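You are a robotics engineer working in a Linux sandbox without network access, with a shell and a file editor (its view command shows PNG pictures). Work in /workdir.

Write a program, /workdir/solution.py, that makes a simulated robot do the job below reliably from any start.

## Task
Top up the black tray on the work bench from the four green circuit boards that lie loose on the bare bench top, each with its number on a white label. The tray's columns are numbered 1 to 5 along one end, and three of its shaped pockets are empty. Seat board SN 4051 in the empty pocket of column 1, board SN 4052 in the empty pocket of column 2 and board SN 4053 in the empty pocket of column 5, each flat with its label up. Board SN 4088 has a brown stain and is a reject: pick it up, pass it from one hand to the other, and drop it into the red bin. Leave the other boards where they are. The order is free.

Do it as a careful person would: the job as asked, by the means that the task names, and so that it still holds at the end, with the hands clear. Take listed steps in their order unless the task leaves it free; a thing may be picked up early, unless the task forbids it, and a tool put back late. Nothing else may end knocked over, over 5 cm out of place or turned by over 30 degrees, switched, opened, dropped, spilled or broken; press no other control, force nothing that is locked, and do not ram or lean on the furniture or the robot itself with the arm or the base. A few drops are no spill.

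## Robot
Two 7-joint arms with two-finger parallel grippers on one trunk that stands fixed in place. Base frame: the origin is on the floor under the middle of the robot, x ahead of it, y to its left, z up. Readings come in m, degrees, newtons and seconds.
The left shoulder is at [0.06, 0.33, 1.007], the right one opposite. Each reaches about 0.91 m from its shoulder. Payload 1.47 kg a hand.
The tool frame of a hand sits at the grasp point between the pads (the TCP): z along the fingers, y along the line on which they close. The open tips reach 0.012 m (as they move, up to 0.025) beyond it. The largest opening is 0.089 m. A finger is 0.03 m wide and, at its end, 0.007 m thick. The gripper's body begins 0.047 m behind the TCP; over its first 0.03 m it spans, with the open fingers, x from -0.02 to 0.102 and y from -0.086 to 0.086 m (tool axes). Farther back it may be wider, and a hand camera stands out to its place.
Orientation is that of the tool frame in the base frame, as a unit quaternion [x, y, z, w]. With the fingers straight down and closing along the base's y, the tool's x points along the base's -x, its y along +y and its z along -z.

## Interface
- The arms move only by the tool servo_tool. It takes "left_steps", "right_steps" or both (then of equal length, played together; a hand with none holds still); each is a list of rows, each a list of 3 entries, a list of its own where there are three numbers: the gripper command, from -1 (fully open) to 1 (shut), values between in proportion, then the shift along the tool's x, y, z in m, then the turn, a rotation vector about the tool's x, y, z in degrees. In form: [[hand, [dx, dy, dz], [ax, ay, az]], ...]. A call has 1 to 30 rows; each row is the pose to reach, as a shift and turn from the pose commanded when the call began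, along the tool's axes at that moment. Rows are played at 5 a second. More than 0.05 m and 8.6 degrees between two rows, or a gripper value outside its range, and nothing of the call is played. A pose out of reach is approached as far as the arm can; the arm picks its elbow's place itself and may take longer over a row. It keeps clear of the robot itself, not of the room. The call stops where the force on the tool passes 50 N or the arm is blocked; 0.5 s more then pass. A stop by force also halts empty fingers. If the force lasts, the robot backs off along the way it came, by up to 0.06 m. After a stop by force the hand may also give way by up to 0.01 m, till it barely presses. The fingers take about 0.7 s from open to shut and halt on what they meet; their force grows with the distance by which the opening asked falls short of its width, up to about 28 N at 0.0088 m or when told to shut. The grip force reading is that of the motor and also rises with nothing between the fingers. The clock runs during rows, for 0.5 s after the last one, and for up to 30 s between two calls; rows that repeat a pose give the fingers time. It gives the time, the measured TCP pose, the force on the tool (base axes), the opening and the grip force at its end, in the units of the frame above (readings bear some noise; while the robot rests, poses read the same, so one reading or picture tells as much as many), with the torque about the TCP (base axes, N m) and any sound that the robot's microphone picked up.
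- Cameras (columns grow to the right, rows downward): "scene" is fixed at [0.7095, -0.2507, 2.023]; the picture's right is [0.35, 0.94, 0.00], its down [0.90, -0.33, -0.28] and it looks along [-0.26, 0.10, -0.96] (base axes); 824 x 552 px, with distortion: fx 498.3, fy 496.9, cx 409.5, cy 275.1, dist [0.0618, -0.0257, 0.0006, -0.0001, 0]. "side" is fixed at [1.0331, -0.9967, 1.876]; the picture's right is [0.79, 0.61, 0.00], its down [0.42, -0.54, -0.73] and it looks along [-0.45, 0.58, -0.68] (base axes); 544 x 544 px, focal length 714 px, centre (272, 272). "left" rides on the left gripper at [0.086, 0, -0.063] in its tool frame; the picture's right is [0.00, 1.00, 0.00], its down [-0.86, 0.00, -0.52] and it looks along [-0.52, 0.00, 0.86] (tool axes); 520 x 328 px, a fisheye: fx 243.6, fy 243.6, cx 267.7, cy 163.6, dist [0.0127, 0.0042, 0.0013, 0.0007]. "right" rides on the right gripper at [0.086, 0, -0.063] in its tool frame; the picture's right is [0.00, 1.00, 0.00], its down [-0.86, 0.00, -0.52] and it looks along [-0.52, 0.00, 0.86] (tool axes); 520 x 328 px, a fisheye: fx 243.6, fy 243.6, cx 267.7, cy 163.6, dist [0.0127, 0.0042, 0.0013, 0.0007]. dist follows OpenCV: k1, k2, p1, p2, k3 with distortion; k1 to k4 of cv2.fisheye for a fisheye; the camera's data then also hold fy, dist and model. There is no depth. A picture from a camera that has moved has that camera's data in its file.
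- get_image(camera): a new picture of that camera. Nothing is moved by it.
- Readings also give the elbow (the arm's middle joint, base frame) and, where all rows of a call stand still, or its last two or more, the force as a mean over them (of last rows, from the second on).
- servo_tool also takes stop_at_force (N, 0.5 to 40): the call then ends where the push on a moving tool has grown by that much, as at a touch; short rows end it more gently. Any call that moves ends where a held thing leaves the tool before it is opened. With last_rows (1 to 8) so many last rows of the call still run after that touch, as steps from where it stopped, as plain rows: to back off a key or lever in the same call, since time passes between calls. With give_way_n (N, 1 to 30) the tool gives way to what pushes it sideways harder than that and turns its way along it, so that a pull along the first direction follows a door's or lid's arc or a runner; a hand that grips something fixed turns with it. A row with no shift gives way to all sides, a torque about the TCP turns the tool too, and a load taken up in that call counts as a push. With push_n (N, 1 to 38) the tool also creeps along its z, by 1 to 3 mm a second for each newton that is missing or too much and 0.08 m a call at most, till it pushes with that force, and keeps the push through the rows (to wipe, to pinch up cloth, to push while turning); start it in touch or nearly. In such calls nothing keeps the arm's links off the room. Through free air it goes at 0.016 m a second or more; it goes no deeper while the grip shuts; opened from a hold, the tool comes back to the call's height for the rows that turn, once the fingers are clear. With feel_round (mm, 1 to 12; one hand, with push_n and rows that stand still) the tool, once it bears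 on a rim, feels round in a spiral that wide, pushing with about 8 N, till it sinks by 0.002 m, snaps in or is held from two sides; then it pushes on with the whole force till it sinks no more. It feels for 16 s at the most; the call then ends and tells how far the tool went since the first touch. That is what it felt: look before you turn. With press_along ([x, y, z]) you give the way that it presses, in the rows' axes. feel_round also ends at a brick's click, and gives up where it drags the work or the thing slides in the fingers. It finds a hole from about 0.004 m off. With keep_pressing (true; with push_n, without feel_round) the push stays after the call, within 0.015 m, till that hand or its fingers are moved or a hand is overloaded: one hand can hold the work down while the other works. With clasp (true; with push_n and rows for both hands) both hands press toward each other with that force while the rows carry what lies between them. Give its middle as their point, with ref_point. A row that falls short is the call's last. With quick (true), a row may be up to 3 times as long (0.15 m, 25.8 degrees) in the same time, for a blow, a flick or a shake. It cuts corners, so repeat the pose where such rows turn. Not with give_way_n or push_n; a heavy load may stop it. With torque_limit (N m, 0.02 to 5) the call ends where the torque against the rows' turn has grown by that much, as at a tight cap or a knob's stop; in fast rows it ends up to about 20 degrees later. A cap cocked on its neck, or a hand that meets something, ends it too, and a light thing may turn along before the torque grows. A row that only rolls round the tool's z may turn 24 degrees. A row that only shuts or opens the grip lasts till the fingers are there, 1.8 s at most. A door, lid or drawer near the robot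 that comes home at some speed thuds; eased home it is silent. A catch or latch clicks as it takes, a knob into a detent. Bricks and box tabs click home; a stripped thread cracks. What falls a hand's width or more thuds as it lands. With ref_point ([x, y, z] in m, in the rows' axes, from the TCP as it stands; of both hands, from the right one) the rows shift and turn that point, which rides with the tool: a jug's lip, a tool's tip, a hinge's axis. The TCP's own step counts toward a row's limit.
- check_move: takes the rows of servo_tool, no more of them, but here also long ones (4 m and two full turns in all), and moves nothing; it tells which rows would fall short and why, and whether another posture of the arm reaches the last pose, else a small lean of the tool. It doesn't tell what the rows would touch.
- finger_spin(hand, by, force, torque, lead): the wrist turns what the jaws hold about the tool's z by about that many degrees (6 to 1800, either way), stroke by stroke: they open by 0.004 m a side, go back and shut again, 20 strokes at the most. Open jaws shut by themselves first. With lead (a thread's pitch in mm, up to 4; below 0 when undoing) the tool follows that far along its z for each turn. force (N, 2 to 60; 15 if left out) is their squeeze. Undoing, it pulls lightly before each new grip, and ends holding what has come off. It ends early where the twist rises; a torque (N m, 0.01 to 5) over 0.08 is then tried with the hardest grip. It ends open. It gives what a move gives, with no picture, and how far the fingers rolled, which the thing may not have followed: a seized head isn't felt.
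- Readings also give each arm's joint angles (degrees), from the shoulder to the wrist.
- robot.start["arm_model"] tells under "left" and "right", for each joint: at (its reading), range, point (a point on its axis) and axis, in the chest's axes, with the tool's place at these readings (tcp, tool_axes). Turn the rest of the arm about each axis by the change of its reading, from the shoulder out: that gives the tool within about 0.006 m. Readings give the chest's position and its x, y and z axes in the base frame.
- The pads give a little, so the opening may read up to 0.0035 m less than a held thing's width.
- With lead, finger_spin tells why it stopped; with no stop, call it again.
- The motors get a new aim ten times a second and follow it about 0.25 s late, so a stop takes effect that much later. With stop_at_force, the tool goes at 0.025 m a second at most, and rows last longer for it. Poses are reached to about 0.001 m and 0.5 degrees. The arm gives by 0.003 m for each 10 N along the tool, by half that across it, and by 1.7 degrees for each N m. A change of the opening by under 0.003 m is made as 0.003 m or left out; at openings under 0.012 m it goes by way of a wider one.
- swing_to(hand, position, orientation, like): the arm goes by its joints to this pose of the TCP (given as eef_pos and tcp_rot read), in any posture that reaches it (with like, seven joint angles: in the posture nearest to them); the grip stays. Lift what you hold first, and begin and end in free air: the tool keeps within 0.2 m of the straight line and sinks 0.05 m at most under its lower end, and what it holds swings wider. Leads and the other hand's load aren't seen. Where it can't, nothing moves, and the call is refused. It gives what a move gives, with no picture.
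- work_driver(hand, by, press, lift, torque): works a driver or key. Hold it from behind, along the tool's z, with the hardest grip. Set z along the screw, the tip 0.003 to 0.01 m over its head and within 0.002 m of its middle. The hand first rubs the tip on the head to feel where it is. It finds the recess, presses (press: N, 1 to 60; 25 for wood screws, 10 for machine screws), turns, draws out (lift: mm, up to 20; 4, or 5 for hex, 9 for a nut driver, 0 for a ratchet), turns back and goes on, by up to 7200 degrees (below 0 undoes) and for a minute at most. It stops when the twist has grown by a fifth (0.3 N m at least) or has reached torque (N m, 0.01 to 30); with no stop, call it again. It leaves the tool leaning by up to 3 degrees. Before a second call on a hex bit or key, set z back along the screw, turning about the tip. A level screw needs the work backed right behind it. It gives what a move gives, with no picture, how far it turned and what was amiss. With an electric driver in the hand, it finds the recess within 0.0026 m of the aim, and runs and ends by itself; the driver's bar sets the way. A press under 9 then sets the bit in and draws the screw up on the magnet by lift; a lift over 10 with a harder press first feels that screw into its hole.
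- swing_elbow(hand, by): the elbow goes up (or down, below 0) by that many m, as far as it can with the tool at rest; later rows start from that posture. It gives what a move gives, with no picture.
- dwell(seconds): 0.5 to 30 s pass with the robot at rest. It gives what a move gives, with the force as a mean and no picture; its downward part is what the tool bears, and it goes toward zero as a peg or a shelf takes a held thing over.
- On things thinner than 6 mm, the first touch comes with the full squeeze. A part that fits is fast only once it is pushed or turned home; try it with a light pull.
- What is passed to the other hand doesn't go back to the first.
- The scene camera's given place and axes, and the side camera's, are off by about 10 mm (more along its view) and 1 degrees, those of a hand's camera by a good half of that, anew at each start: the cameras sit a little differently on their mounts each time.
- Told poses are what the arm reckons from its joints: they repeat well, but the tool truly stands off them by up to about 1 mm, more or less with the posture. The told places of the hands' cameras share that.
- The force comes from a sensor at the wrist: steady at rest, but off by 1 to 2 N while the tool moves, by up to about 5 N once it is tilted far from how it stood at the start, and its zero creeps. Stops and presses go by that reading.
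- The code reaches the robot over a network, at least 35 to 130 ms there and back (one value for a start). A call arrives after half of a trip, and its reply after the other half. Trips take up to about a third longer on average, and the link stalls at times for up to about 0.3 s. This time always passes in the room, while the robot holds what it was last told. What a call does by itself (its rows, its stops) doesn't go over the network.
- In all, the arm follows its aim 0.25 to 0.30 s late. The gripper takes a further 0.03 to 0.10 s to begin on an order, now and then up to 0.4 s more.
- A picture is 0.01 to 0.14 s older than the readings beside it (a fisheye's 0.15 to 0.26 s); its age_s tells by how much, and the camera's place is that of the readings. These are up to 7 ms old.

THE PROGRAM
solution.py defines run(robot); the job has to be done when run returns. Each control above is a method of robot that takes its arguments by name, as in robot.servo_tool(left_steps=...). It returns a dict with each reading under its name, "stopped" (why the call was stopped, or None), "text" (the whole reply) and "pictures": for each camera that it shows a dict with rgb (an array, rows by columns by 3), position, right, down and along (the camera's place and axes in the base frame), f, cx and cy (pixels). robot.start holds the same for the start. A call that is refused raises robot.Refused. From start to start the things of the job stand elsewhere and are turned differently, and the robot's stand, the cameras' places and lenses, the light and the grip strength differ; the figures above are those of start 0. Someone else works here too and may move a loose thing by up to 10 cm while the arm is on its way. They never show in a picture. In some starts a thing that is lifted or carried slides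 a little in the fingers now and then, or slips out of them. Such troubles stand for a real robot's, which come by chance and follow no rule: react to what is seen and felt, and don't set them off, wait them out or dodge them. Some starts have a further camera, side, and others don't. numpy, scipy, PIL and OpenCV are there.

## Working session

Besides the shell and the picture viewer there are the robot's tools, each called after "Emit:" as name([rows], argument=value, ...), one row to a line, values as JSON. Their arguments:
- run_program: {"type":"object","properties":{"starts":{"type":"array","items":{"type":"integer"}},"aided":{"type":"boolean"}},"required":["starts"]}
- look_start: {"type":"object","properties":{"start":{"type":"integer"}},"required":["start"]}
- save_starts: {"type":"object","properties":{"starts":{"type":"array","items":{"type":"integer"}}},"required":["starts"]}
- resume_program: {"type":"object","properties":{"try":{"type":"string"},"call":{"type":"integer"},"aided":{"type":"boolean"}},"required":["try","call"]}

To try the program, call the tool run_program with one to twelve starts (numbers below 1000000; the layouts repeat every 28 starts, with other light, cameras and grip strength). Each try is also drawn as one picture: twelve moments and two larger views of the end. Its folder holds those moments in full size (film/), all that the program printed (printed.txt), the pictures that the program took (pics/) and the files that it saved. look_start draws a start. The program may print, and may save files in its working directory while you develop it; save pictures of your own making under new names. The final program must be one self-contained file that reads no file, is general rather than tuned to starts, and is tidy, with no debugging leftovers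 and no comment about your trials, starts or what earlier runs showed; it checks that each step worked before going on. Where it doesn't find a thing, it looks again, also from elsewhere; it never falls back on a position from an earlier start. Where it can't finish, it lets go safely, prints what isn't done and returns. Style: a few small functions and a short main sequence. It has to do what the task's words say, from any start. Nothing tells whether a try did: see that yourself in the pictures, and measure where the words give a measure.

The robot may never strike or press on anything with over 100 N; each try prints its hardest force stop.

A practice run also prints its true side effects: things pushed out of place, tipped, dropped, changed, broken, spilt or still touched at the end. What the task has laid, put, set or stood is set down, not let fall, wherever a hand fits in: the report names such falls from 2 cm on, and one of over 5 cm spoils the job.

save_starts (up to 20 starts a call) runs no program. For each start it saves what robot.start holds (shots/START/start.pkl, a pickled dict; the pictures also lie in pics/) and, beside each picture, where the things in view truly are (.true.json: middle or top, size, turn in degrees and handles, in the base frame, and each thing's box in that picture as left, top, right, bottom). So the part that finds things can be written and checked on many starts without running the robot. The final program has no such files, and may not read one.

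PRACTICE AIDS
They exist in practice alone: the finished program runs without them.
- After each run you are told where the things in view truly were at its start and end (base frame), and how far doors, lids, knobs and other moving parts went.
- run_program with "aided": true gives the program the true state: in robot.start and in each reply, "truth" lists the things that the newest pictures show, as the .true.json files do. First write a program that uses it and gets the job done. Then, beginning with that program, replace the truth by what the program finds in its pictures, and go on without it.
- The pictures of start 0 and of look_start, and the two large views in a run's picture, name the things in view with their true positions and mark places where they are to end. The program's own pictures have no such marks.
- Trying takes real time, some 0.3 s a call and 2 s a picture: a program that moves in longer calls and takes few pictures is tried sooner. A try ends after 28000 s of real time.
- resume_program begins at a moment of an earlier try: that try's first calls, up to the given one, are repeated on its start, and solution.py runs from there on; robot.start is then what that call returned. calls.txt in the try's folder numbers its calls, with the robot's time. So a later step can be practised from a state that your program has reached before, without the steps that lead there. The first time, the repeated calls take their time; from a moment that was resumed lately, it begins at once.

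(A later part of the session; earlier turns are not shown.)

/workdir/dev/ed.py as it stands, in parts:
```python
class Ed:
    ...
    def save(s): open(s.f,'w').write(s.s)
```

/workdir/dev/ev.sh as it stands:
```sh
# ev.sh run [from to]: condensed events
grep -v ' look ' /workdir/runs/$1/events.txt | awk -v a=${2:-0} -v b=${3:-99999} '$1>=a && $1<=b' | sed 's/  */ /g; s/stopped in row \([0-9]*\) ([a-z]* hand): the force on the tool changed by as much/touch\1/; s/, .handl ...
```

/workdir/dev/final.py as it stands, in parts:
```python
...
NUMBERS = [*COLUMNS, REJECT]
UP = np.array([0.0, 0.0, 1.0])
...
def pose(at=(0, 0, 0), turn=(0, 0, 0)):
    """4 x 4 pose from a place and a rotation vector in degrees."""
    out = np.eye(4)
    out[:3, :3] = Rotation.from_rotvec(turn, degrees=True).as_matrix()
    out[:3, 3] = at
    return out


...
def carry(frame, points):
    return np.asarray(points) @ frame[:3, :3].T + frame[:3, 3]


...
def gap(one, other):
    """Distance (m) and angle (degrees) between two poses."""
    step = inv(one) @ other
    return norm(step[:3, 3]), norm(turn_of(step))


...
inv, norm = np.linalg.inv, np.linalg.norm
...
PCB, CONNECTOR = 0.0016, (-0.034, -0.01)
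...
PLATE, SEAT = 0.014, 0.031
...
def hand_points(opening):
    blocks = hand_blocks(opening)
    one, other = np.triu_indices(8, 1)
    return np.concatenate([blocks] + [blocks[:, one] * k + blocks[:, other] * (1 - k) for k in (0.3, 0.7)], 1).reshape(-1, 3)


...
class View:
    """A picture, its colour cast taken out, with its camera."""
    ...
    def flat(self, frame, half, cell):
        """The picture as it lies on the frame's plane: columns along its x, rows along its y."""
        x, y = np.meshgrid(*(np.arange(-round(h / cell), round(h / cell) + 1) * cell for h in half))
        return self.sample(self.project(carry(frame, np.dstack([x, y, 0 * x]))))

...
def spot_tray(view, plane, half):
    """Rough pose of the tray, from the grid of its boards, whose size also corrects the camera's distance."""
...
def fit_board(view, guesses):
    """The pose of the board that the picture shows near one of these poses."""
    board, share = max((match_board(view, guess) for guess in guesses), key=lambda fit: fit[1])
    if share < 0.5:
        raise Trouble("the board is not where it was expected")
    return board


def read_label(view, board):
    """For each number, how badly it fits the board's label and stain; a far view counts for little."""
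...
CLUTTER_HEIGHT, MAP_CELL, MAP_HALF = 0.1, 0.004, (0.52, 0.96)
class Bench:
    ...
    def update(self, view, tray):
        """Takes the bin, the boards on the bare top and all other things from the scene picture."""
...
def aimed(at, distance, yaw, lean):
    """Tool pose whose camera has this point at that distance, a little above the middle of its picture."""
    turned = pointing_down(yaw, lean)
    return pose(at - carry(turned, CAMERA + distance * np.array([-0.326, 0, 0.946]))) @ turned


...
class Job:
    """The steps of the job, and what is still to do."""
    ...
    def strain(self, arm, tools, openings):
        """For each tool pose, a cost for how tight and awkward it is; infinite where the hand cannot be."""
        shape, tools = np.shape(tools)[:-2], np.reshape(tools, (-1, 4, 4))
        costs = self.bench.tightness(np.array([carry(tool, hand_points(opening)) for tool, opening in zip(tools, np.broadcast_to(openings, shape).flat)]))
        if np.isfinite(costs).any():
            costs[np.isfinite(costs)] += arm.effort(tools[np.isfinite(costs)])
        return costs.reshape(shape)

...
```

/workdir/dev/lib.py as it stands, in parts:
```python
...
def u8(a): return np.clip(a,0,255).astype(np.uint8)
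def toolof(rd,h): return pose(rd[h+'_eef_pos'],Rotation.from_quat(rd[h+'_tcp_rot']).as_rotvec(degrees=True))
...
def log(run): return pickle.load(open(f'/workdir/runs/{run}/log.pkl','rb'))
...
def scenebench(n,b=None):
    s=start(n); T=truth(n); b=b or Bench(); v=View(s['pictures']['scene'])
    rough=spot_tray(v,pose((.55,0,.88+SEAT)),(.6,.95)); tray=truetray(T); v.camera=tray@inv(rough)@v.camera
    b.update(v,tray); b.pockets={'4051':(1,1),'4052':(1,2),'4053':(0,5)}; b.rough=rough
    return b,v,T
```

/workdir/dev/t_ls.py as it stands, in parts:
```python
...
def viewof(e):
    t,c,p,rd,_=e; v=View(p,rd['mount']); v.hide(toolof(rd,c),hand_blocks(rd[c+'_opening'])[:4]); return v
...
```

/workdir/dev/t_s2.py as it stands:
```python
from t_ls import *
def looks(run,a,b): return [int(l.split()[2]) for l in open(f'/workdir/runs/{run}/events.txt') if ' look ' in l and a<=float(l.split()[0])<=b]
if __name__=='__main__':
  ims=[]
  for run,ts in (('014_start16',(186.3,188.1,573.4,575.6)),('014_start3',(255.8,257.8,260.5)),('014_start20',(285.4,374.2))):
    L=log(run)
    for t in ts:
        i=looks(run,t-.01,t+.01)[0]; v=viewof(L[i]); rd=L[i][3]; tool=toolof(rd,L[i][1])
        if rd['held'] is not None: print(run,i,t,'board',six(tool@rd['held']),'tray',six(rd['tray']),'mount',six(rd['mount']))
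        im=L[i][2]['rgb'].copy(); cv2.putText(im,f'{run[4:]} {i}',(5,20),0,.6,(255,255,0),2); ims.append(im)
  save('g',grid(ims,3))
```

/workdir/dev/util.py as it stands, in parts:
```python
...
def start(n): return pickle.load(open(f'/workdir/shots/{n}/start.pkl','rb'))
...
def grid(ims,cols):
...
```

Emit:
run_program(starts=[104,132,160,139,149,150,148,167])

```text
start 104: the program ran to its end; ended at 662 s after 354 calls; force stops 0; side effects: none; picture: runs/016_start104/film.png
truly, at the start (base frame, m): circuit board middle [0.147, 0.544, 0.887], turned -47.0 degrees; rework bin middle [0.607, 0.044, 0.91], turned -135.0 degrees; circuit board middle [0.23, 0.644, 0.887], turned 26.0 degrees; station tray pocket B1 top [0.392, 0.461, 0.911], turned -45.0 degrees; circuit board middle [0.165, 0.421, 0.887], turned -24.0 degrees; station tray pocket B2 top [0.444, 0.409, 0.911], turned -45.0 degrees; circuit board middle [0.899, 0.279, 0.887], turned 25.0 degrees; station tray pocket A5 top [0.522, 0.174, 0.911], turned -45.0 degrees; black far button middle [0.724, -0.096, 0.904], slid to -0.0 (shut 0.0, open 0.004); red stop button middle [0.813, -0.17, 0.918], slid to 0.0 (shut 0.0, open 0.007); circuit board middle [0.365, 0.329, 0.918], turned -45.0 degrees; white near button middle [0.689, -0.061, 0.904], slid to -0.0 (shut 0.0, open 0.004); circuit board middle [0.313, 0.381, 0.918], turned -45.0 degrees; circuit board middle [0.418, 0.278, 0.918], turned -45.0 degrees; circuit board middle [0.47, 0.227, 0.918], turned -45.0 degrees; circuit board middle [0.497, 0.357, 0.918], turned -44.0 degrees
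truly, at the end (base frame, m): circuit board middle [0.585, 0.027, 0.891], turned -48.0 degrees; rework bin middle [0.607, 0.044, 0.91], turned -135.0 degrees; circuit board middle [0.391, 0.46, 0.918], turned -45.0 degrees; station tray pocket B1 top [0.392, 0.461, 0.911], turned -45.0 degrees; circuit board middle [0.445, 0.408, 0.918], turned -46.0 degrees; station tray pocket B2 top [0.444, 0.409, 0.911], turned -45.0 degrees; circuit board middle [0.523, 0.174, 0.918], turned -45.0 degrees; station tray pocket A5 top [0.522, 0.174, 0.911], turned -45.0 degrees
truly, parts that move: black far button slides from 0 (shut) to 4 (open) mm: -0 at the start, -0 to -0 on the way, -0 at the end; red stop button slides from 0 (shut) to 7 (open) mm: 0 at the start, 0 to 0 on the way, 0 at the end; white near button slides from 0 (shut) to 4 (open) mm: -0 at the start, -0 to -0 on the way, -0 at the end; tester power switch turns from 0 (shut) to 90 (open) degrees: 0 at the start, 0 to 0 on the way, 0 at the end; green start button slides from 0 (shut) to 4 (open) mm: -0 at the start, -0 to -0 on the way, -0 at the end; clamp switch turns from 0 (shut) to 90 (open) degrees: 0 at the start, 0 to 0 on the way, 0 at the end; drive switch turns from 0 (shut) to 90 (open) degrees: 0 at the start, 0 to 0 on the way, 0 at the end; test probes slides from 0 (shut) to 3 (open) mm: -0 at the start, -0 to -0 on the way, -0 at the end
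Setback: the board is not where it was expected
Setback: the label cannot be read
Setback: the label cannot be read
Setback: the label cannot be read
done 4052 324
Setback: the board slipped out of the left hand
done 4051 488
done 4053 547
done 4088 653

start 132: the program ran to its end; ended at 614 s after 317 calls; force stops 0; side effects: none; picture: runs/016_start132/film.png
truly, at the start (base frame, m): circuit board middle [0.147, 0.544, 0.887], turned -47.0 degrees; rework bin middle [0.607, 0.044, 0.91], turned -135.0 degrees; circuit board middle [0.23, 0.644, 0.887], turned 26.0 degrees; station tray pocket B1 top [0.396, 0.465, 0.911], turned -45.0 degrees; circuit board middle [0.165, 0.421, 0.887], turned -24.0 degrees; station tray pocket B2 top [0.448, 0.413, 0.911], turned -45.0 degrees; circuit board middle [0.899, 0.279, 0.887], turned 25.0 degrees; station tray pocket A5 top [0.525, 0.178, 0.911], turned -45.0 degrees; green start button middle [0.18, 0.803, 0.961], slid to -0.0 (shut 0.0, open 0.004); tester power switch middle [0.309, 0.677, 0.966], turned to 0.0 degrees (shut 0.0, open 90.0); tester lid middle [0.435, 0.93, 1.096], turned to 100.0 degrees (shut 0.0, open 100.0)
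truly, at the end (base frame, m): circuit board middle [0.59, 0.026, 0.891], turned -47.0 degrees; rework bin middle [0.607, 0.044, 0.91], turned -135.0 degrees; circuit board middle [0.396, 0.463, 0.918], turned -46.0 degrees; station tray pocket B1 top [0.396, 0.465, 0.911], turned -45.0 degrees; circuit board middle [0.448, 0.414, 0.918], turned -45.0 degrees; station tray pocket B2 top [0.448, 0.413, 0.911], turned -45.0 degrees; circuit board middle [0.526, 0.178, 0.918], turned -45.0 degrees; station tray pocket A5 top [0.525, 0.178, 0.911], turned -45.0 degrees
truly, parts that move: green start button slides from 0 (shut) to 4 (open) mm: -0 at the start, -0 to -0 on the way, -0 at the end; tester power switch turns from 0 (shut) to 90 (open) degrees: 0 at the start, 0 to 0 on the way, 0 at the end; tester lid turns from 0 (shut) to 100 (open) degrees: 100 at the start, 100 to 100 on the way, 100 at the end; test probes slides from 0 (shut) to 3 (open) mm: -0 at the start, -0 to -0 on the way, -0 at the end; drive switch turns from 0 (shut) to 90 (open) degrees: 0 at the start, 0 to 0 on the way, 0 at the end; clamp switch turns from 0 (shut) to 90 (open) degrees: 0 at the start, 0 to 0 on the way, 0 at the end; white near button slides from 0 (shut) to 4 (open) mm: -0 at the start, -0 to -0 on the way, -0 at the end; black far button slides from 0 (shut) to 4 (open) mm: -0 at the start, -0 to -0 on the way, -0 at the end
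done 4052 110
done 4053 162
done 4088 269
Setback: the board slipped out of the left hand
Setback: the board slipped out of the left hand
Setback: the board slipped out of the left hand
Setback: the board slipped out of the left hand
done 4051 606

start 160: the program ran to its end; ended at 394 s after 216 calls; force stops 0; side effects: none; picture: runs/016_start160/film.png
truly, at the start (base frame, m): circuit board middle [0.147, 0.544, 0.887], turned -47.0 degrees; rework bin middle [0.607, 0.044, 0.91], turned -135.0 degrees; circuit board middle [0.23, 0.644, 0.887], turned 26.0 degrees; station tray pocket B1 top [0.396, 0.465, 0.911], turned -45.0 degrees; circuit board middle [0.165, 0.421, 0.887], turned -24.0 degrees; station tray pocket B2 top [0.448, 0.413, 0.911], turned -45.0 degrees; circuit board middle [0.899, 0.279, 0.887], turned 25.0 degrees; station tray pocket A5 top [0.525, 0.178, 0.911], turned -45.0 degrees; circuit board middle [0.317, 0.386, 0.918], turned -45.0 degrees; circuit board middle [0.369, 0.334, 0.918], turned -45.0 degrees; circuit board middle [0.421, 0.282, 0.918], turned -45.0 degrees; circuit board middle [0.501, 0.361, 0.918], turned -45.0 degrees; tester power switch middle [0.309, 0.677, 0.966], turned to 0.0 degrees (shut 0.0, open 90.0); circuit board middle [0.475, 0.545, 0.918], turned -45.0 degrees; circuit board middle [0.528, 0.493, 0.918], turned -45.0 degrees; station tray middle [0.536, 0.397, 0.917], turned -45.0 degrees
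truly, at the end (base frame, m): circuit board middle [0.582, 0.032, 0.891], turned -46.0 degrees; rework bin middle [0.606, 0.044, 0.91], turned -135.0 degrees; circuit board middle [0.398, 0.465, 0.918], turned -45.0 degrees; station tray pocket B1 top [0.396, 0.465, 0.911], turned -45.0 degrees; circuit board middle [0.449, 0.413, 0.918], turned -45.0 degrees; station tray pocket B2 top [0.448, 0.413, 0.911], turned -45.0 degrees; circuit board middle [0.527, 0.179, 0.918], turned -44.0 degrees; station tray pocket A5 top [0.525, 0.178, 0.911], turned -45.0 degrees
truly, parts that move: tester power switch turns from 0 (shut) to 90 (open) degrees: 0 at the start, 0 to 0 on the way, 0 at the end; green start button slides from 0 (shut) to 4 (open) mm: -0 at the start, -0 to -0 on the way, -0 at the end; test probes slides from 0 (shut) to 3 (open) mm: -0 at the start, -0 to -0 on the way, -0 at the end; tester lid turns from 0 (shut) to 100 (open) degrees: 100 at the start, 100 to 100 on the way, 100 at the end; drive switch turns from 0 (shut) to 90 (open) degrees: 0 at the start, 0 to 0 on the way, 0 at the end; clamp switch turns from 0 (shut) to 90 (open) degrees: 0 at the start, 0 to 0 on the way, 0 at the end; white near button slides from 0 (shut) to 4 (open) mm: -0 at the start, -0 to -0 on the way, -0 at the end; black far button slides from 0 (shut) to 4 (open) mm: -0 at the start, -0 to -0 on the way, -0 at the end
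done 4052 106
done 4053 206
done 4088 317
done 4051 385

start 139: the program ran to its end; ended at 425 s after 217 calls; force stops 0; side effects: none; picture: runs/016_start139/film.png
truly, at the start (base frame, m): circuit board middle [0.471, 0.398, 0.887], turned 115.0 degrees; rework bin middle [0.495, -0.458, 0.91], turned -177.0 degrees; circuit board middle [0.623, 0.242, 0.887], turned 161.0 degrees; station tray pocket B1 top [0.66, -0.017, 0.911], turned -90.0 degrees; circuit board middle [0.488, 0.27, 0.887], turned 15.0 degrees; station tray pocket B2 top [0.66, -0.091, 0.911], turned -90.0 degrees; circuit board middle [0.83, -0.504, 0.887], turned -104.0 degrees; station tray pocket A5 top [0.548, -0.311, 0.911], turned -90.0 degrees; circuit board middle [0.548, -0.164, 0.918], turned -91.0 degrees; circuit board middle [0.548, -0.237, 0.918], turned -90.0 degrees; circuit board middle [0.548, -0.09, 0.918], turned -91.0 degrees; circuit board middle [0.548, -0.017, 0.918], turned -90.0 degrees; circuit board middle [0.66, -0.165, 0.918], turned -90.0 degrees; circuit board middle [0.66, -0.237, 0.918], turned -90.0 degrees; circuit board middle [0.66, -0.311, 0.918], turned -89.0 degrees
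truly, at the end (base frame, m): circuit board middle [0.474, -0.464, 0.891], turned -85.0 degrees; rework bin middle [0.495, -0.458, 0.91], turned -177.0 degrees; circuit board middle [0.661, -0.018, 0.918], turned -90.0 degrees; station tray pocket B1 top [0.66, -0.017, 0.911], turned -90.0 degrees; circuit board middle [0.661, -0.091, 0.918], turned -91.0 degrees; station tray pocket B2 top [0.66, -0.091, 0.911], turned -90.0 degrees; circuit board middle [0.549, -0.311, 0.918], turned -90.0 degrees; station tray pocket A5 top [0.548, -0.311, 0.911], turned -90.0 degrees
truly, parts that move: green start button slides from 0 (shut) to 4 (open) mm: -0 at the start, -0 to -0 on the way, -0 at the end; white near button slides from 0 (shut) to 4 (open) mm: -0 at the start, -0 to -0 on the way, -0 at the end; black far button slides from 0 (shut) to 4 (open) mm: -0 at the start, -0 to -0 on the way, -0 at the end; drive switch turns from 0 (shut) to 90 (open) degrees: 0 at the start, 0 to 0 on the way, 0 at the end; clamp switch turns from 0 (shut) to 90 (open) degrees: 0 at the start, 0 to 0 on the way, 0 at the end; red stop button slides from 0 (shut) to 7 (open) mm: 0 at the start, 0 to 0 on the way, 0 at the end; tester power switch turns from 0 (shut) to 90 (open) degrees: 0 at the start, 0 to 0 on the way, 0 at the end; tester lid turns from 0 (shut) to 100 (open) degrees: 100 at the start, 100 to 100 on the way, 100 at the end
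done 4053 98
done 4051 234
done 4052 319
done 4088 420

start 149: the program ran to its end; ended at 383 s after 213 calls; force stops 0; side effects: none; picture: runs/016_start149/film.png
truly, at the start (base frame, m): circuit board middle [0.449, 0.451, 0.887], turned -103.0 degrees; rework bin middle [0.46, -0.454, 0.91], turned -180.0 degrees; circuit board middle [0.525, 0.303, 0.887], turned 65.0 degrees; station tray pocket B1 top [0.61, -0.007, 0.911], turned -90.0 degrees; circuit board middle [0.484, 0.138, 0.887], turned 42.0 degrees; station tray pocket B2 top [0.61, -0.08, 0.911], turned -90.0 degrees; circuit board middle [0.816, -0.48, 0.887], turned 123.0 degrees; station tray pocket A5 top [0.498, -0.301, 0.911], turned -90.0 degrees; circuit board middle [0.498, -0.006, 0.918], turned -90.0 degrees; circuit board middle [0.498, -0.154, 0.918], turned -91.0 degrees; circuit board middle [0.498, -0.227, 0.918], turned -90.0 degrees; circuit board middle [0.498, -0.08, 0.918], turned -91.0 degrees; circuit board middle [0.61, -0.155, 0.918], turned -90.0 degrees; circuit board middle [0.61, -0.227, 0.918], turned -90.0 degrees; tester power switch middle [0.697, 0.21, 0.966], turned to 0.0 degrees (shut 0.0, open 90.0); circuit board middle [0.611, -0.3, 0.918], turned -89.0 degrees
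truly, at the end (base frame, m): circuit board middle [0.438, -0.452, 0.891], turned -93.0 degrees; rework bin middle [0.46, -0.454, 0.91], turned 180.0 degrees; circuit board middle [0.61, -0.007, 0.918], turned -90.0 degrees; station tray pocket B1 top [0.61, -0.007, 0.911], turned -90.0 degrees; circuit board middle [0.609, -0.078, 0.918], turned -89.0 degrees; station tray pocket B2 top [0.61, -0.08, 0.911], turned -90.0 degrees; circuit board middle [0.499, -0.301, 0.918], turned -90.0 degrees; station tray pocket A5 top [0.498, -0.301, 0.911], turned -90.0 degrees
truly, parts that move: tester power switch turns from 0 (shut) to 90 (open) degrees: 0 at the start, 0 to 0 on the way, 0 at the end; green start button slides from 0 (shut) to 4 (open) mm: -0 at the start, -0 to -0 on the way, -0 at the end; white near button slides from 0 (shut) to 4 (open) mm: -0 at the start, -0 to -0 on the way, -0 at the end; black far button slides from 0 (shut) to 4 (open) mm: -0 at the start, -0 to -0 on the way, -0 at the end; drive switch turns from 0 (shut) to 90 (open) degrees: 0 at the start, 0 to 0 on the way, 0 at the end; clamp switch turns from 0 (shut) to 90 (open) degrees: 0 at the start, 0 to 0 on the way, 0 at the end; red stop button slides from 0 (shut) to 7 (open) mm: 0 at the start, 0 to 0 on the way, 0 at the end; yellow read button slides from 0 (shut) to 4 (open) mm: -0 at the start, -0 to -0 on the way, -0 at the end
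done 4052 124
done 4053 186
done 4051 270
done 4088 378

start 150: the program ran to its end; ended at 396 s after 210 calls; force stops 0; side effects: none; picture: runs/016_start150/film.png
truly, at the start (base frame, m): circuit board middle [0.551, 0.429, 0.887], turned -26.0 degrees; rework bin middle [0.443, -0.389, 0.91], turned 116.0 degrees; circuit board middle [0.564, 0.28, 0.887], turned -169.0 degrees; station tray pocket B1 top [0.61, 0.08, 0.911], turned -90.0 degrees; circuit board middle [0.43, 0.38, 0.887], turned -84.0 degrees; station tray pocket B2 top [0.61, 0.006, 0.911], turned -90.0 degrees; circuit board middle [0.81, -0.345, 0.887], turned 133.0 degrees; station tray pocket A5 top [0.498, -0.214, 0.911], turned -90.0 degrees; circuit board middle [0.498, -0.14, 0.918], turned -90.0 degrees; circuit board middle [0.498, -0.067, 0.918], turned -91.0 degrees; circuit board middle [0.498, 0.007, 0.918], turned -91.0 degrees; circuit board middle [0.498, 0.08, 0.918], turned -90.0 degrees; circuit board middle [0.61, -0.14, 0.918], turned -90.0 degrees; circuit board middle [0.61, -0.068, 0.918], turned -90.0 degrees; circuit board middle [0.61, -0.214, 0.918], turned -89.0 degrees; station tray middle [0.66, -0.067, 0.917], turned -90.0 degrees
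truly, at the end (base frame, m): circuit board middle [0.451, -0.411, 0.891], turned 37.0 degrees; rework bin middle [0.443, -0.39, 0.91], turned 116.0 degrees; circuit board middle [0.612, 0.08, 0.918], turned -91.0 degrees; station tray pocket B1 top [0.61, 0.08, 0.911], turned -90.0 degrees; circuit board middle [0.611, 0.007, 0.918], turned -91.0 degrees; station tray pocket B2 top [0.61, 0.006, 0.911], turned -90.0 degrees; circuit board middle [0.497, -0.215, 0.918], turned -90.0 degrees; station tray pocket A5 top [0.498, -0.214, 0.911], turned -90.0 degrees
truly, parts that move: white near button slides from 0 (shut) to 4 (open) mm: -0 at the start, -0 to -0 on the way, -0 at the end; drive switch turns from 0 (shut) to 90 (open) degrees: 0 at the start, 0 to 0 on the way, 0 at the end; black far button slides from 0 (shut) to 4 (open) mm: -0 at the start, -0 to -0 on the way, -0 at the end; clamp switch turns from 0 (shut) to 90 (open) degrees: 0 at the start, 0 to 0 on the way, 0 at the end; red stop button slides from 0 (shut) to 7 (open) mm: 0 at the start, 0 to 0 on the way, 0 at the end; tester power switch turns from 0 (shut) to 90 (open) degrees: 0 at the start, 0 to 0 on the way, 0 at the end; green start button slides from 0 (shut) to 4 (open) mm: -0 at the start, -0 to -0 on the way, -0 at the end; yellow read button slides from 0 (shut) to 4 (open) mm: -0 at the start, -0 to -0 on the way, -0 at the end
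done 4053 100
Setback: the board is not where it was expected
done 4051 231
done 4052 294
done 4088 391

start 148: the program ran to its end; ended at 612 s after 315 calls; force stops 0; side effects: none; picture: runs/016_start148/film.png
truly, at the start (base frame, m): circuit board middle [0.515, 0.425, 0.887], turned 65.0 degrees; rework bin middle [0.6, -0.464, 0.91], turned 6.0 degrees; circuit board middle [0.608, 0.133, 0.887], turned 82.0 degrees; station tray pocket B1 top [0.61, 0.005, 0.911], turned -90.0 degrees; circuit board middle [0.556, 0.279, 0.887], turned -35.0 degrees; station tray pocket B2 top [0.61, -0.069, 0.911], turned -90.0 degrees; circuit board middle [0.796, -0.421, 0.887], turned -121.0 degrees; station tray pocket A5 top [0.498, -0.289, 0.911], turned -90.0 degrees; circuit board middle [0.498, -0.142, 0.918], turned -91.0 degrees; circuit board middle [0.498, -0.215, 0.918], turned -90.0 degrees; circuit board middle [0.498, -0.068, 0.918], turned -91.0 degrees; circuit board middle [0.498, 0.005, 0.918], turned -90.0 degrees; circuit board middle [0.61, -0.143, 0.918], turned -90.0 degrees; circuit board middle [0.61, -0.215, 0.918], turned -90.0 degrees; circuit board middle [0.61, -0.289, 0.918], turned -89.0 degrees; tester power switch middle [0.697, 0.21, 0.966], turned to 0.0 degrees (shut 0.0, open 90.0)
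truly, at the end (base frame, m): circuit board middle [0.576, -0.463, 0.891], turned -77.0 degrees; rework bin middle [0.599, -0.464, 0.91], turned 6.0 degrees; circuit board middle [0.609, 0.006, 0.918], turned -89.0 degrees; station tray pocket B1 top [0.61, 0.005, 0.911], turned -90.0 degrees; circuit board middle [0.608, -0.068, 0.918], turned -90.0 degrees; station tray pocket B2 top [0.61, -0.069, 0.911], turned -90.0 degrees; circuit board middle [0.499, -0.29, 0.918], turned -90.0 degrees; station tray pocket A5 top [0.498, -0.289, 0.911], turned -90.0 degrees
truly, parts that move: tester power switch turns from 0 (shut) to 90 (open) degrees: 0 at the start, 0 to 0 on the way, 0 at the end; green start button slides from 0 (shut) to 4 (open) mm: -0 at the start, -0 to -0 on the way, -0 at the end; white near button slides from 0 (shut) to 4 (open) mm: -0 at the start, -0 to -0 on the way, -0 at the end; black far button slides from 0 (shut) to 4 (open) mm: -0 at the start, -0 to -0 on the way, -0 at the end; drive switch turns from 0 (shut) to 90 (open) degrees: 0 at the start, 0 to 0 on the way, 0 at the end; clamp switch turns from 0 (shut) to 90 (open) degrees: 0 at the start, 0 to 0 on the way, 0 at the end; red stop button slides from 0 (shut) to 7 (open) mm: 0 at the start, 0 to 0 on the way, 0 at the end; test probes slides from 0 (shut) to 3 (open) mm: -0 at the start, -0 to -0 on the way, -0 at the end
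done 4051 143
done 4053 250
Setback: the board slipped out of the left hand
Setback: the board slipped out of the left hand
done 4052 429
Setback: the board slipped out of the left hand
done 4088 607

start 167: the program ran to its end; ended at 414 s after 218 calls; force stops 0; side effects: none; picture: runs/016_start167/film.png
truly, at the start (base frame, m): circuit board middle [0.471, 0.398, 0.887], turned 115.0 degrees; rework bin middle [0.495, -0.458, 0.91], turned -177.0 degrees; circuit board middle [0.623, 0.242, 0.887], turned 161.0 degrees; station tray pocket B1 top [0.66, -0.017, 0.911], turned -90.0 degrees; circuit board middle [0.488, 0.27, 0.887], turned 15.0 degrees; station tray pocket B2 top [0.66, -0.091, 0.911], turned -90.0 degrees; circuit board middle [0.83, -0.504, 0.887], turned -104.0 degrees; station tray pocket A5 top [0.548, -0.311, 0.911], turned -90.0 degrees; circuit board middle [0.548, -0.164, 0.918], turned -91.0 degrees; circuit board middle [0.548, -0.237, 0.918], turned -90.0 degrees; circuit board middle [0.548, -0.09, 0.918], turned -91.0 degrees; circuit board middle [0.548, -0.017, 0.918], turned -90.0 degrees; circuit board middle [0.66, -0.165, 0.918], turned -90.0 degrees; circuit board middle [0.66, -0.237, 0.918], turned -90.0 degrees
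truly, at the end (base frame, m): circuit board middle [0.47, -0.45, 0.891], turned -86.0 degrees; rework bin middle [0.494, -0.458, 0.91], turned -177.0 degrees; circuit board middle [0.661, -0.018, 0.918], turned -90.0 degrees; station tray pocket B1 top [0.66, -0.017, 0.911], turned -90.0 degrees; circuit board middle [0.661, -0.092, 0.918], turned -90.0 degrees; station tray pocket B2 top [0.66, -0.091, 0.911], turned -90.0 degrees; circuit board middle [0.548, -0.311, 0.918], turned -89.0 degrees; station tray pocket A5 top [0.548, -0.311, 0.911], turned -90.0 degrees
truly, parts that move: green start button slides from 0 (shut) to 4 (open) mm: -0 at the start, -0 to -0 on the way, -0 at the end; white near button slides from 0 (shut) to 4 (open) mm: -0 at the start, -0 to -0 on the way, -0 at the end; black far button slides from 0 (shut) to 4 (open) mm: -0 at the start, -0 to -0 on the way, -0 at the end; drive switch turns from 0 (shut) to 90 (open) degrees: 0 at the start, 0 to 0 on the way, 0 at the end; clamp switch turns from 0 (shut) to 90 (open) degrees: 0 at the start, 0 to 0 on the way, 0 at the end; red stop button slides from 0 (shut) to 7 (open) mm: 0 at the start, 0 to 0 on the way, 0 at the end; tester power switch turns from 0 (shut) to 90 (open) degrees: 0 at the start, 0 to 0 on the way, 0 at the end; tester lid turns from 0 (shut) to 100 (open) degrees: 100 at the start, 100 to 100 on the way, 100 at the end
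done 4053 95
done 4051 230
done 4052 311
done 4088 410
```

```bash
cd /workdir && sh dev/ev.sh 016_start104 0 325 | cut -c1-200 | grep -v 'align\|hold change\|opening' | head -50; grep -h 'ELBOW' runs/016*/events.txt | cut -c1-150; grep -h SEATED runs/016*/events.txt | sed 's/  */ /g' | cut -d' ' -f3- | tr '\n' ';'; echo; grep -h ' read ' runs/016*/events.txt | python3 -c "
import sys,re
m=[sorted(map(float,re.findall(r'[0-9.]+',l.split('read')[1])))[1] for l in sys.stdin]; print(sorted(m))"
```

```text
 44.9 survey tray [ 534.3 397.6 910.8 -0.1 -0.4 -134.5] bin [606.3 46.6 879.8 0. 0. 44. ] boards [[226, 645, -68], [898, 279, -68], [142, 542, -140], [162, 422, -116]]
 54.0 loose [163. 422. 910.] [ 164.8 420.8 879.7 -2.7 -0.8 -113.7]
 71.4 TROUBLE the board is not where it was expected ['fit_board', 'identify']
 96.5 survey tray [ 535.3 396.7 911. -0.1 -0.4 -134.5] bin [607.3 45.7 880. 0. 0. 44. ] boards [[227, 644, -68], [899, 279, -68], [145, 543, -140], [206, 434, 135]]
 104.7 loose [206. 434. 910.] [ 221.4 449.8 879.8 -1. -0.6 -120.7]
 110.9 read [0.06 0.02 0. 0.97]
 115.5 read [0.05 0.02 0. 0.96]
 122.3 read [0.09 0. 0.06 1.11]
 122.3 TROUBLE the label cannot be read ['identify', 'attempt']
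 142.2 survey tray [ 535.3 396.9 911.5 0. -0.5 -134.4] bin [607.3 45.9 880.5 0. 0. 44. ] boards [[227, 643, -68], [899, 280, -68], [145, 543, -140], [206, 433, 135]]
 152.4 loose [206. 434. 910.] [ 221.6 450.2 881.3 -0.9 0.2 -121. ]
 160.4 read [0.07 0. 0.04 1.05]
 166.8 read [0.19 0. 0.07 1.18]
 174.3 read [0.07 0. 0.02 1.03]
 174.3 TROUBLE the label cannot be read ['identify', 'attempt']
 193.8 survey tray [ 534.7 397.2 911.1 -0.1 -0.3 -134.5] bin [606.7 46.2 880.1 0. 0. 44. ] boards [[226, 644, -68], [898, 279, -68], [143, 542, -140], [205, 434, 135]]
 206.3 loose [206. 434. 910.] [ 221.6 450.7 880.4 -0.4 -1.3 -120.9]
 215.4 read [0.06 0. 0.03 1.01]
 222.1 read [0.06 0. 0.04 1.06]
 228.6 read [0.1 0. 0.05 1.14]
 228.6 TROUBLE the label cannot be read ['identify', 'attempt']
 248.1 survey tray [ 534.3 396.7 910.8 -0.2 -0.4 -134.5] bin [606.3 45.7 879.8 0. 0. 44. ] boards [[226, 644, -68], [898, 278, -68], [142, 542, -140], [205, 434, 135]]
 257.2 loose [205. 434. 910.] [ 221.4 449.5 880.3 -0.6 -2.1 -120.3]
 263.6 read [0.18 0. 0.14 1.24]
 271.2 read [0.09 0. 0.02 1.04]
 271.2 IDENT 4052 [ 221.9 450.3 879.9 -0.7 -1.2 -120.7]
 271.2 SLIDE [ 221.9 450.3 879.9 -0.7 -1.2 -120.7] [ 190.1 418.4 879.8 -0. -0. -120.7]
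 271.2 slid False
 271.2 PICK left [ 221.9 450.3 879.9 -0.7 -1.2 -120.7] -90/0 18.1 goal [ 56. -73.5 8. 0. -0. -0. ]
 300.2 STOP left ['seat'] touch5 [ 0.4 -0.4 0.2] [0.4636 0.4376 0.9556] []
 305.4 STOP left ['seat'] touch5 [ 0.5 -0.1 0.3] [0.4632 0.4384 0.9558] []
 324.0 read [0.86 0. 0.49 1.93]
 324.0 SEATED 4052 [ 1.1 2.2 0.2 0.6 -1.3 -0.6]
 324.0 DONE 4052
 136.5 ELBOW left 1.094 1.094 [ 15.6  63.4 -19.3  31.7 -16.9  49.7  49. ] time_s: 136.5 left_eef_pos: [0.8976, 0.271, 1.0175] left_tcp_rot: [0.883, 0.
SEATED 4052 [ 1.1 2.2 0.2 0.6 -1.3 -0.6];SEATED 4051 [-0.7 -0.1 0.2 0.2 -0.9 0.7];SEATED 4053 [-2. 1.2 -2.1 0.3 -0.5 0.9];SEATED 4052 [-3.1 -0.7 -0. 0.9 -1.1 0.7];SEATED 4053 [-1.1 -0.6 -1.6 0.2 -0.9 0.8];SEATED 4053 [-1.1 -0.8 -0.4 -0.7 -0.8 0.6];SEATED 4051 [ 0.4 1. 0.7 1.2 -0.2 -0. ];SEATED 4052 [ 0. 1.3 0.5 0.9 -0.9 -0.1];SEATED 4051 [ 2.6 -1.1 0.6 -0. -0.4 0.4];SEATED 4053 [-2.4 -0.5 0.5 -0.4 0. 0.2];SEATED 4052 [-0.9 -4.9 1.1 0.6 -0.3 0.4];SEATED 4053 [-0.7 1.1 0.3 0.8 -1. 0.2];SEATED 4051 [-2.3 -1.4 0.5 1.5 0.6 0.5];SEATED 4053 [ 0.5 -0.2 -0.4 -0.2 -0.1 -0.9];SEATED 4051 [-3. 2.3 1. -0.9 -0.6 -0.8];SEATED 4052 [-2.7 1.9 0.3 0.7 -0.4 -1. ];SEATED 4052 [ 0.1 -0. 0.4 0.3 -1.6 0.2];SEATED 4053 [-1.7 0.6 0.6 0.4 -0.9 1.1];SEATED 4051 [-0.2 -0.4 0. -0.4 -1.6 0. ];SEATED 4053 [-0.7 -1.6 -0.3 0.5 -1.6 0.5];SEATED 4051 [ 1.2 1.5 0.4 0.5 -1.3 -0.6];SEATED 4052 [ 0.9 1.1 0.8 0.8 -0.6 -0.8];Traceback (most recent call last):
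  File "<string>", line 3, in <module>
    m=[sorted(map(float,re.findall(r'[0-9.]+',l.split('read')[1])))[1] for l in sys.stdin]; print(sorted(m))
       ~~~~~~~~~~~~~~~~~~~~~~~~~~~~~~~~~~~~~~~~~~~~~~~~~~~~~~~~~~~~^^^
IndexError: list index out of range
```

```bash
cd /workdir/dev && cat > t_fl.py <<'E'
from t_s2 import *
ims=[]
run='016_start104'; L=log(run)
for t in (110.9,122.3,166.8,215.4,263.6,271.2):
    i=looks(run,t-.01,t+.01)[-1]; v=viewof(L[i]); b=fit_board(v,[pose((.2216,.4502,.88),(0,0,-120.9))])
    lab=v.flat(b@pose((0.036, 0.008, PCB), 90 * UP), (0.013, 0.005), 0.0001)[0]
    print(t,gap(v.camera,b@pose((0.036, 0.0144, 0)))[0],read_label(v,b))
    im=L[i][2]['rgb'].copy(); im[:101,:261]=u8(lab*200); ims.append(im)
save('g',grid(ims,3))
E
python t_fl.py; cd ..;  grep -h '[0-9] read ' runs/01[456]*/events.txt | python3 -c "
import sys,re
m=[sorted(map(float,re.findall(r'[0-9.]+',l.split('read')[1])))[1] for l in sys.stdin]; print(sorted(m))"
```

```text
110.9 0.18040445951634906 [-0.1359 -0.1739 -0.1981  0.7754]
122.3 0.18104442323142023 [-0.223  -0.3087 -0.2445  0.797 ]
166.8 0.17746831347192493 [-0.2266 -0.4168 -0.3433  0.7649]
215.4 0.1829216404232413 [-0.0795 -0.1372 -0.1086  0.8755]
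263.6 0.17726442210199309 [-0.3121 -0.4926 -0.3531  0.7483]
271.2 0.18044047037490704 [-0.1248 -0.2191 -0.2013  0.8207]
[0.0, 0.0, 0.02, 0.02, 0.02, 0.02, 0.03, 0.04, 0.04, 0.04, 0.05, 0.05, 0.06, 0.07, 0.07, 0.07, 0.09, 0.13, 0.14, 0.17, 0.17, 0.18, 0.21, 0.23, 0.23, 0.25, 0.26, 0.27, 0.28, 0.29, 0.29, 0.3, 0.31, 0.31, 0.32, 0.32, 0.32, 0.33, 0.33, 0.34, 0.35, 0.39, 0.44, 0.44, 0.45, 0.45, 0.45, 0.47, 0.49, 0.5, 0.5, 0.51, 0.51, 0.52, 0.52, 0.52, 0.53, 0.53, 0.55, 0.55, 0.55, 0.55, 0.56, 0.59, 0.6, 0.6, 0.64, 0.64, 0.66, 0.66, 0.67, 0.67, 0.68, 0.68, 0.69, 0.69, 0.7, 0.7, 0.73, 0.73, 0.74, 0.75, 0.76, 0.76, 0.76, 0.77, 0.79, 0.8, 0.8, 0.81, 0.82, 0.82, 0.82, 0.82, 0.84, 0.84, 0.84, 0.84, 0.85, 0.86, 0.86, 0.87, 0.87, 0.89, 0.89, 0.9, 0.91, 0.91, 0.92, 0.93, 0.94, 0.95, 0.95, 0.97, 0.97, 0.98, 0.99, 1.0, 1.01, 1.02, 1.02, 1.02, 1.02, 1.04, 1.04, 1.04, 1.05, 1.05, 1.07, 1.07, 1.07, 1.07, 1.08, 1.08, 1.08, 1.11, 1.12, 1.14, 1.14, 1.14, 1.14, 1.15, 1.17, 1.2, 1.22, 1.23, 1.23, 1.25, 1.25, 1.28, 1.28, 1.3, 1.34, 1.35, 1.35, 1.39, 1.39, 1.39, 1.4, 1.4, 1.43, 1.46, 1.47, 1.49, 1.49, 1.5, 1.51, 1.53, 1.56, 1.57, 1.58, 1.58, 1.59, 1.6, 1.61, 1.69, 1.73, 1.73, 1.74, 1.75, 1.75, 1.76, 1.79, 1.79, 1.8, 1.82, 1.82, 1.84, 1.84, 1.87, 1.89, 1.89, 1.92, 1.97, 2.0, 2.04]
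```

View /workdir/dev/v/g.png

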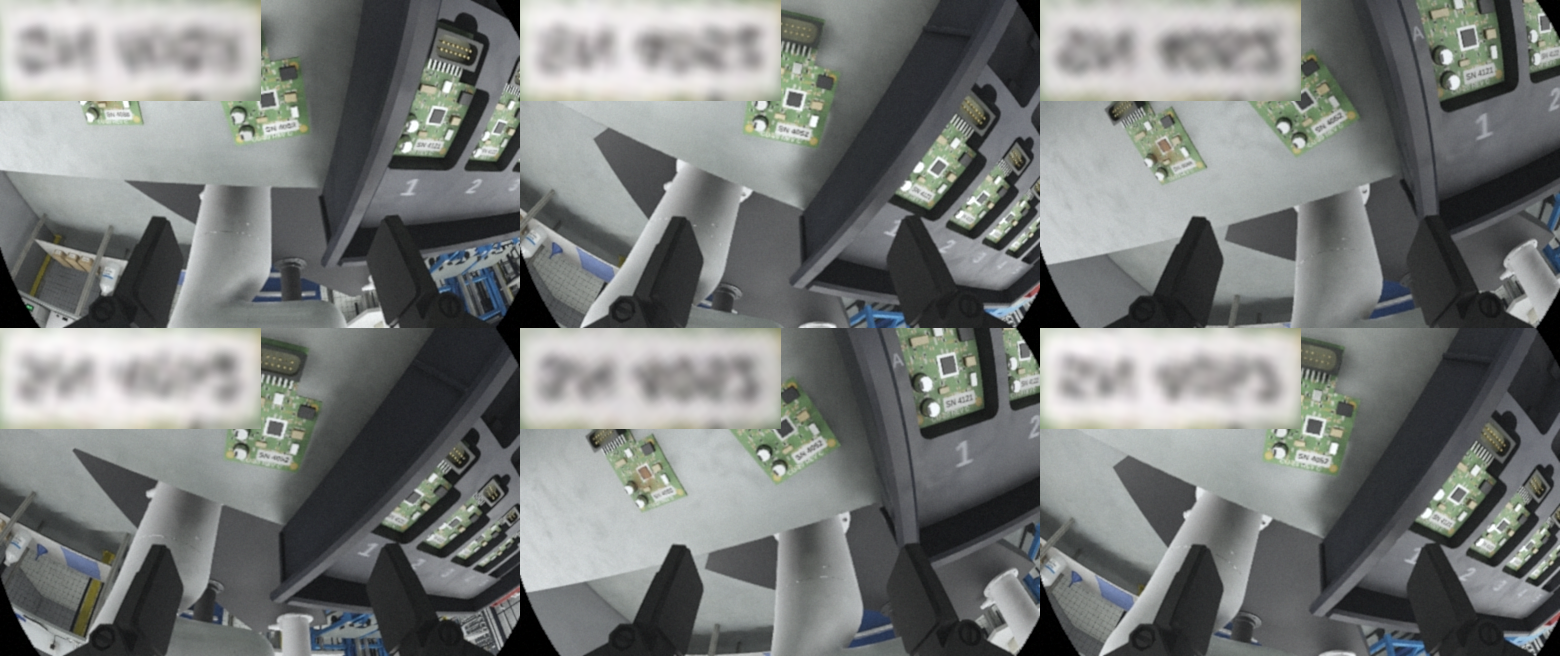

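```bash
cd /workdir/dev && cat > t_x.py <<'E'
from t_s2 import *
class R: pass
r=R(); r.start=start(20); job=Job(r); b,v,T=scenebench(20,job.bench); b.boards=[]
B=pose((.2216,.4502,.88),(0,0,-120.9)); at=carry(B,(0.02,0.004,0))
for d in (.105,.12,.135,.15,.165,.18):
    tools=np.array([aimed(at,d,yaw,lean) for yaw in range(0,360,24) for lean in (-10,0,15,30,45)])
    tools=tools[[carry(t,hand_points(.089))[:,2].min()>at[2]+.02 for t in tools]]
    print(d,np.sort(job.strain(job.arms[0],tools,.089))[:4].round(1))
out=collections.defaultdict(list)
for run in sorted(glob.glob('/workdir/runs/01[456]_*')):
    run=os.path.basename(run); L=log(run); num=None; grip=None
    for l in open(f'/workdir/runs/{run}/events.txt'):
        w=l.split()
        if w[1]=='IDENT': num=w[2]
        if w[1]=='PICK': grip=re.search(r'\] (\S+) ',l).group(1)
        if w[1]=='look' and "'check_hold', 'pick'" in l and '55' not in grip:
            e=L[int(w[2])]; v=viewof(e); B=toolof(e[3],e[1])@e[3]['held']
            try: B=fit_board(v,[B])
            except Trouble: continue
            m=read_label(v,B); k=NUMBERS.index(num); out[grip.split('/')[0].replace('-180','180')].append(round(np.delete(m,k).min()-m[k],2).item())
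for g in out: print(g,sorted(out[g]))
E
python t_x.py
```

```text
0.105 [19.1 19.6 23.1 23.9]
0.12 [16.6 17.2 18.3 20.5]
0.135 [16.5 17.  17.  17.3]
0.15 [0.7 1.  1.6 2.6]
0.165 [0.4 0.5 0.5 0.6]
0.18 [0.1 0.1 0.1 0.2]
90 [0.18, 0.19, 0.22, 0.25, 0.3, 0.31, 0.33, 0.34, 0.38, 0.38, 0.44, 0.51, 0.58, 0.58, 0.65, 0.73, 0.76, 0.76, 0.77, 0.78, 0.79, 0.8, 0.8, 0.81, 0.87, 0.94]
0 [0.41, 0.63, 0.68, 0.72, 0.74, 0.79, 0.81, 0.85, 0.86, 0.87, 0.92, 0.94, 0.97, 0.97, 0.98, 0.99, 1.01, 1.02, 1.04, 1.04, 1.06, 1.07, 1.09, 1.09, 1.1, 1.14, 1.21, 1.23, 1.25, 1.25, 1.26, 1.27, 1.29, 1.34, 1.37, 1.39, 1.39, 1.43, 1.46, 1.47, 1.48, 1.53, 1.54, 1.55, 1.57, 1.58, 1.61, 1.62, 1.63, 1.63, 1.64, 1.65, 1.69, 1.7, 1.73, 1.74, 1.75, 1.78, 1.8, 1.8, 1.82, 1.82, 1.82, 1.87, 1.88, 1.89, 1.9, 1.9, 1.9, 1.99, 2.01, 2.07, 2.07, 2.18, 2.32]
-90 [-0.02, -0.0, 0.02, 0.02, 0.03, 0.03, 0.04, 0.05, 0.05, 0.06, 0.07, 0.07, 0.07, 0.07, 0.09, 0.09, 0.13, 0.16, 0.16, 0.16, 0.19, 0.21, 0.22, 0.23, 0.25, 0.29, 1.2]
180 [0.0, 0.0, 0.0, 0.0, 0.0]
```

```bash
cd /workdir/dev && cat t_cl2.py | head -30; cat > t_x.py <<'E'
from t_s2 import *
class R: pass
run='016_start104'; L=log(run)
r=R(); r.start=start(20); job=Job(r); b=job.bench
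i=[i for i in looks(run,125,143) if L[i][0]=='scene'][0]; v=View(L[i][2]); rough=spot_tray(v,pose((.55,0,.88+SEAT)),(.6,.95)); tray=L[i+2][3]['tray']; v.camera=tray@inv(rough)@v.camera; b.update(v,tray)
im=u8(v.flat(b.ground,MAP_HALF,MAP_CELL/2)[0]*200); c=cv2.resize(b.clutter,im.shape[1::-1]); im[c<0]=im[c<0]*.6+np.array([100,0,0])
save('g',np.rot90(im).copy())
B=pose((.2216,.4502,.88),(0,0,-120.9)); at=carry(B,(0.02,0.004,0));b.boards=[o for o in b.boards if gap(o,B)[0]>.04]
for d in (.105,.12,.135,.15,.165,.18):
    tools=np.array([aimed(at,d,yaw,lean) for yaw in range(0,360,24) for lean in (-10,0,15,30,45)])
    tools=tools[[carry(t,hand_points(.089))[:,2].min()>at[2]+.02 for t in tools]]
    print(d,np.sort(job.strain(job.arms[0],tools,.089))[:4].round(1))
E
python t_x.py
```

```text
from lib import *
import sys,time
ims=[]
for n in map(int,sys.argv[1:]):
    b,v,T=scenebench(n)
    F=b.tray@pose((0.1,0,-SEAT),(0,0,90)); c=.0015
    im,seen=v.flat(F,(.76,.32),c); im=u8(im*200*seen[...,None]).copy()
    h,w=seen.shape
    x,y=np.meshgrid((np.arange(w)-w//2)*c,(np.arange(h)-h//2)*c); d=b.gaps(carry(F,np.dstack([x,y,0*x])))[3,0]
    im[np.abs(d)<0.0045]=[255,0,0]
    im=im[::-1].copy(); cv2.putText(im,str(n),(5,20),0,.7,(255,255,0),2); ims.append(im)
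save('g',grid(ims,1))
0.105 [17.5 19.8 20.8 21.3]
0.12 [ 4.5 19.1 19.2 19.4]
0.135 [ 4.2 13.3 17.  18.2]
0.15 [ 4.5  5.5 15.9 16.2]
0.165 [0.2 0.2 0.3 0.6]
0.18 [0.  0.1 0.3 0.3]
```

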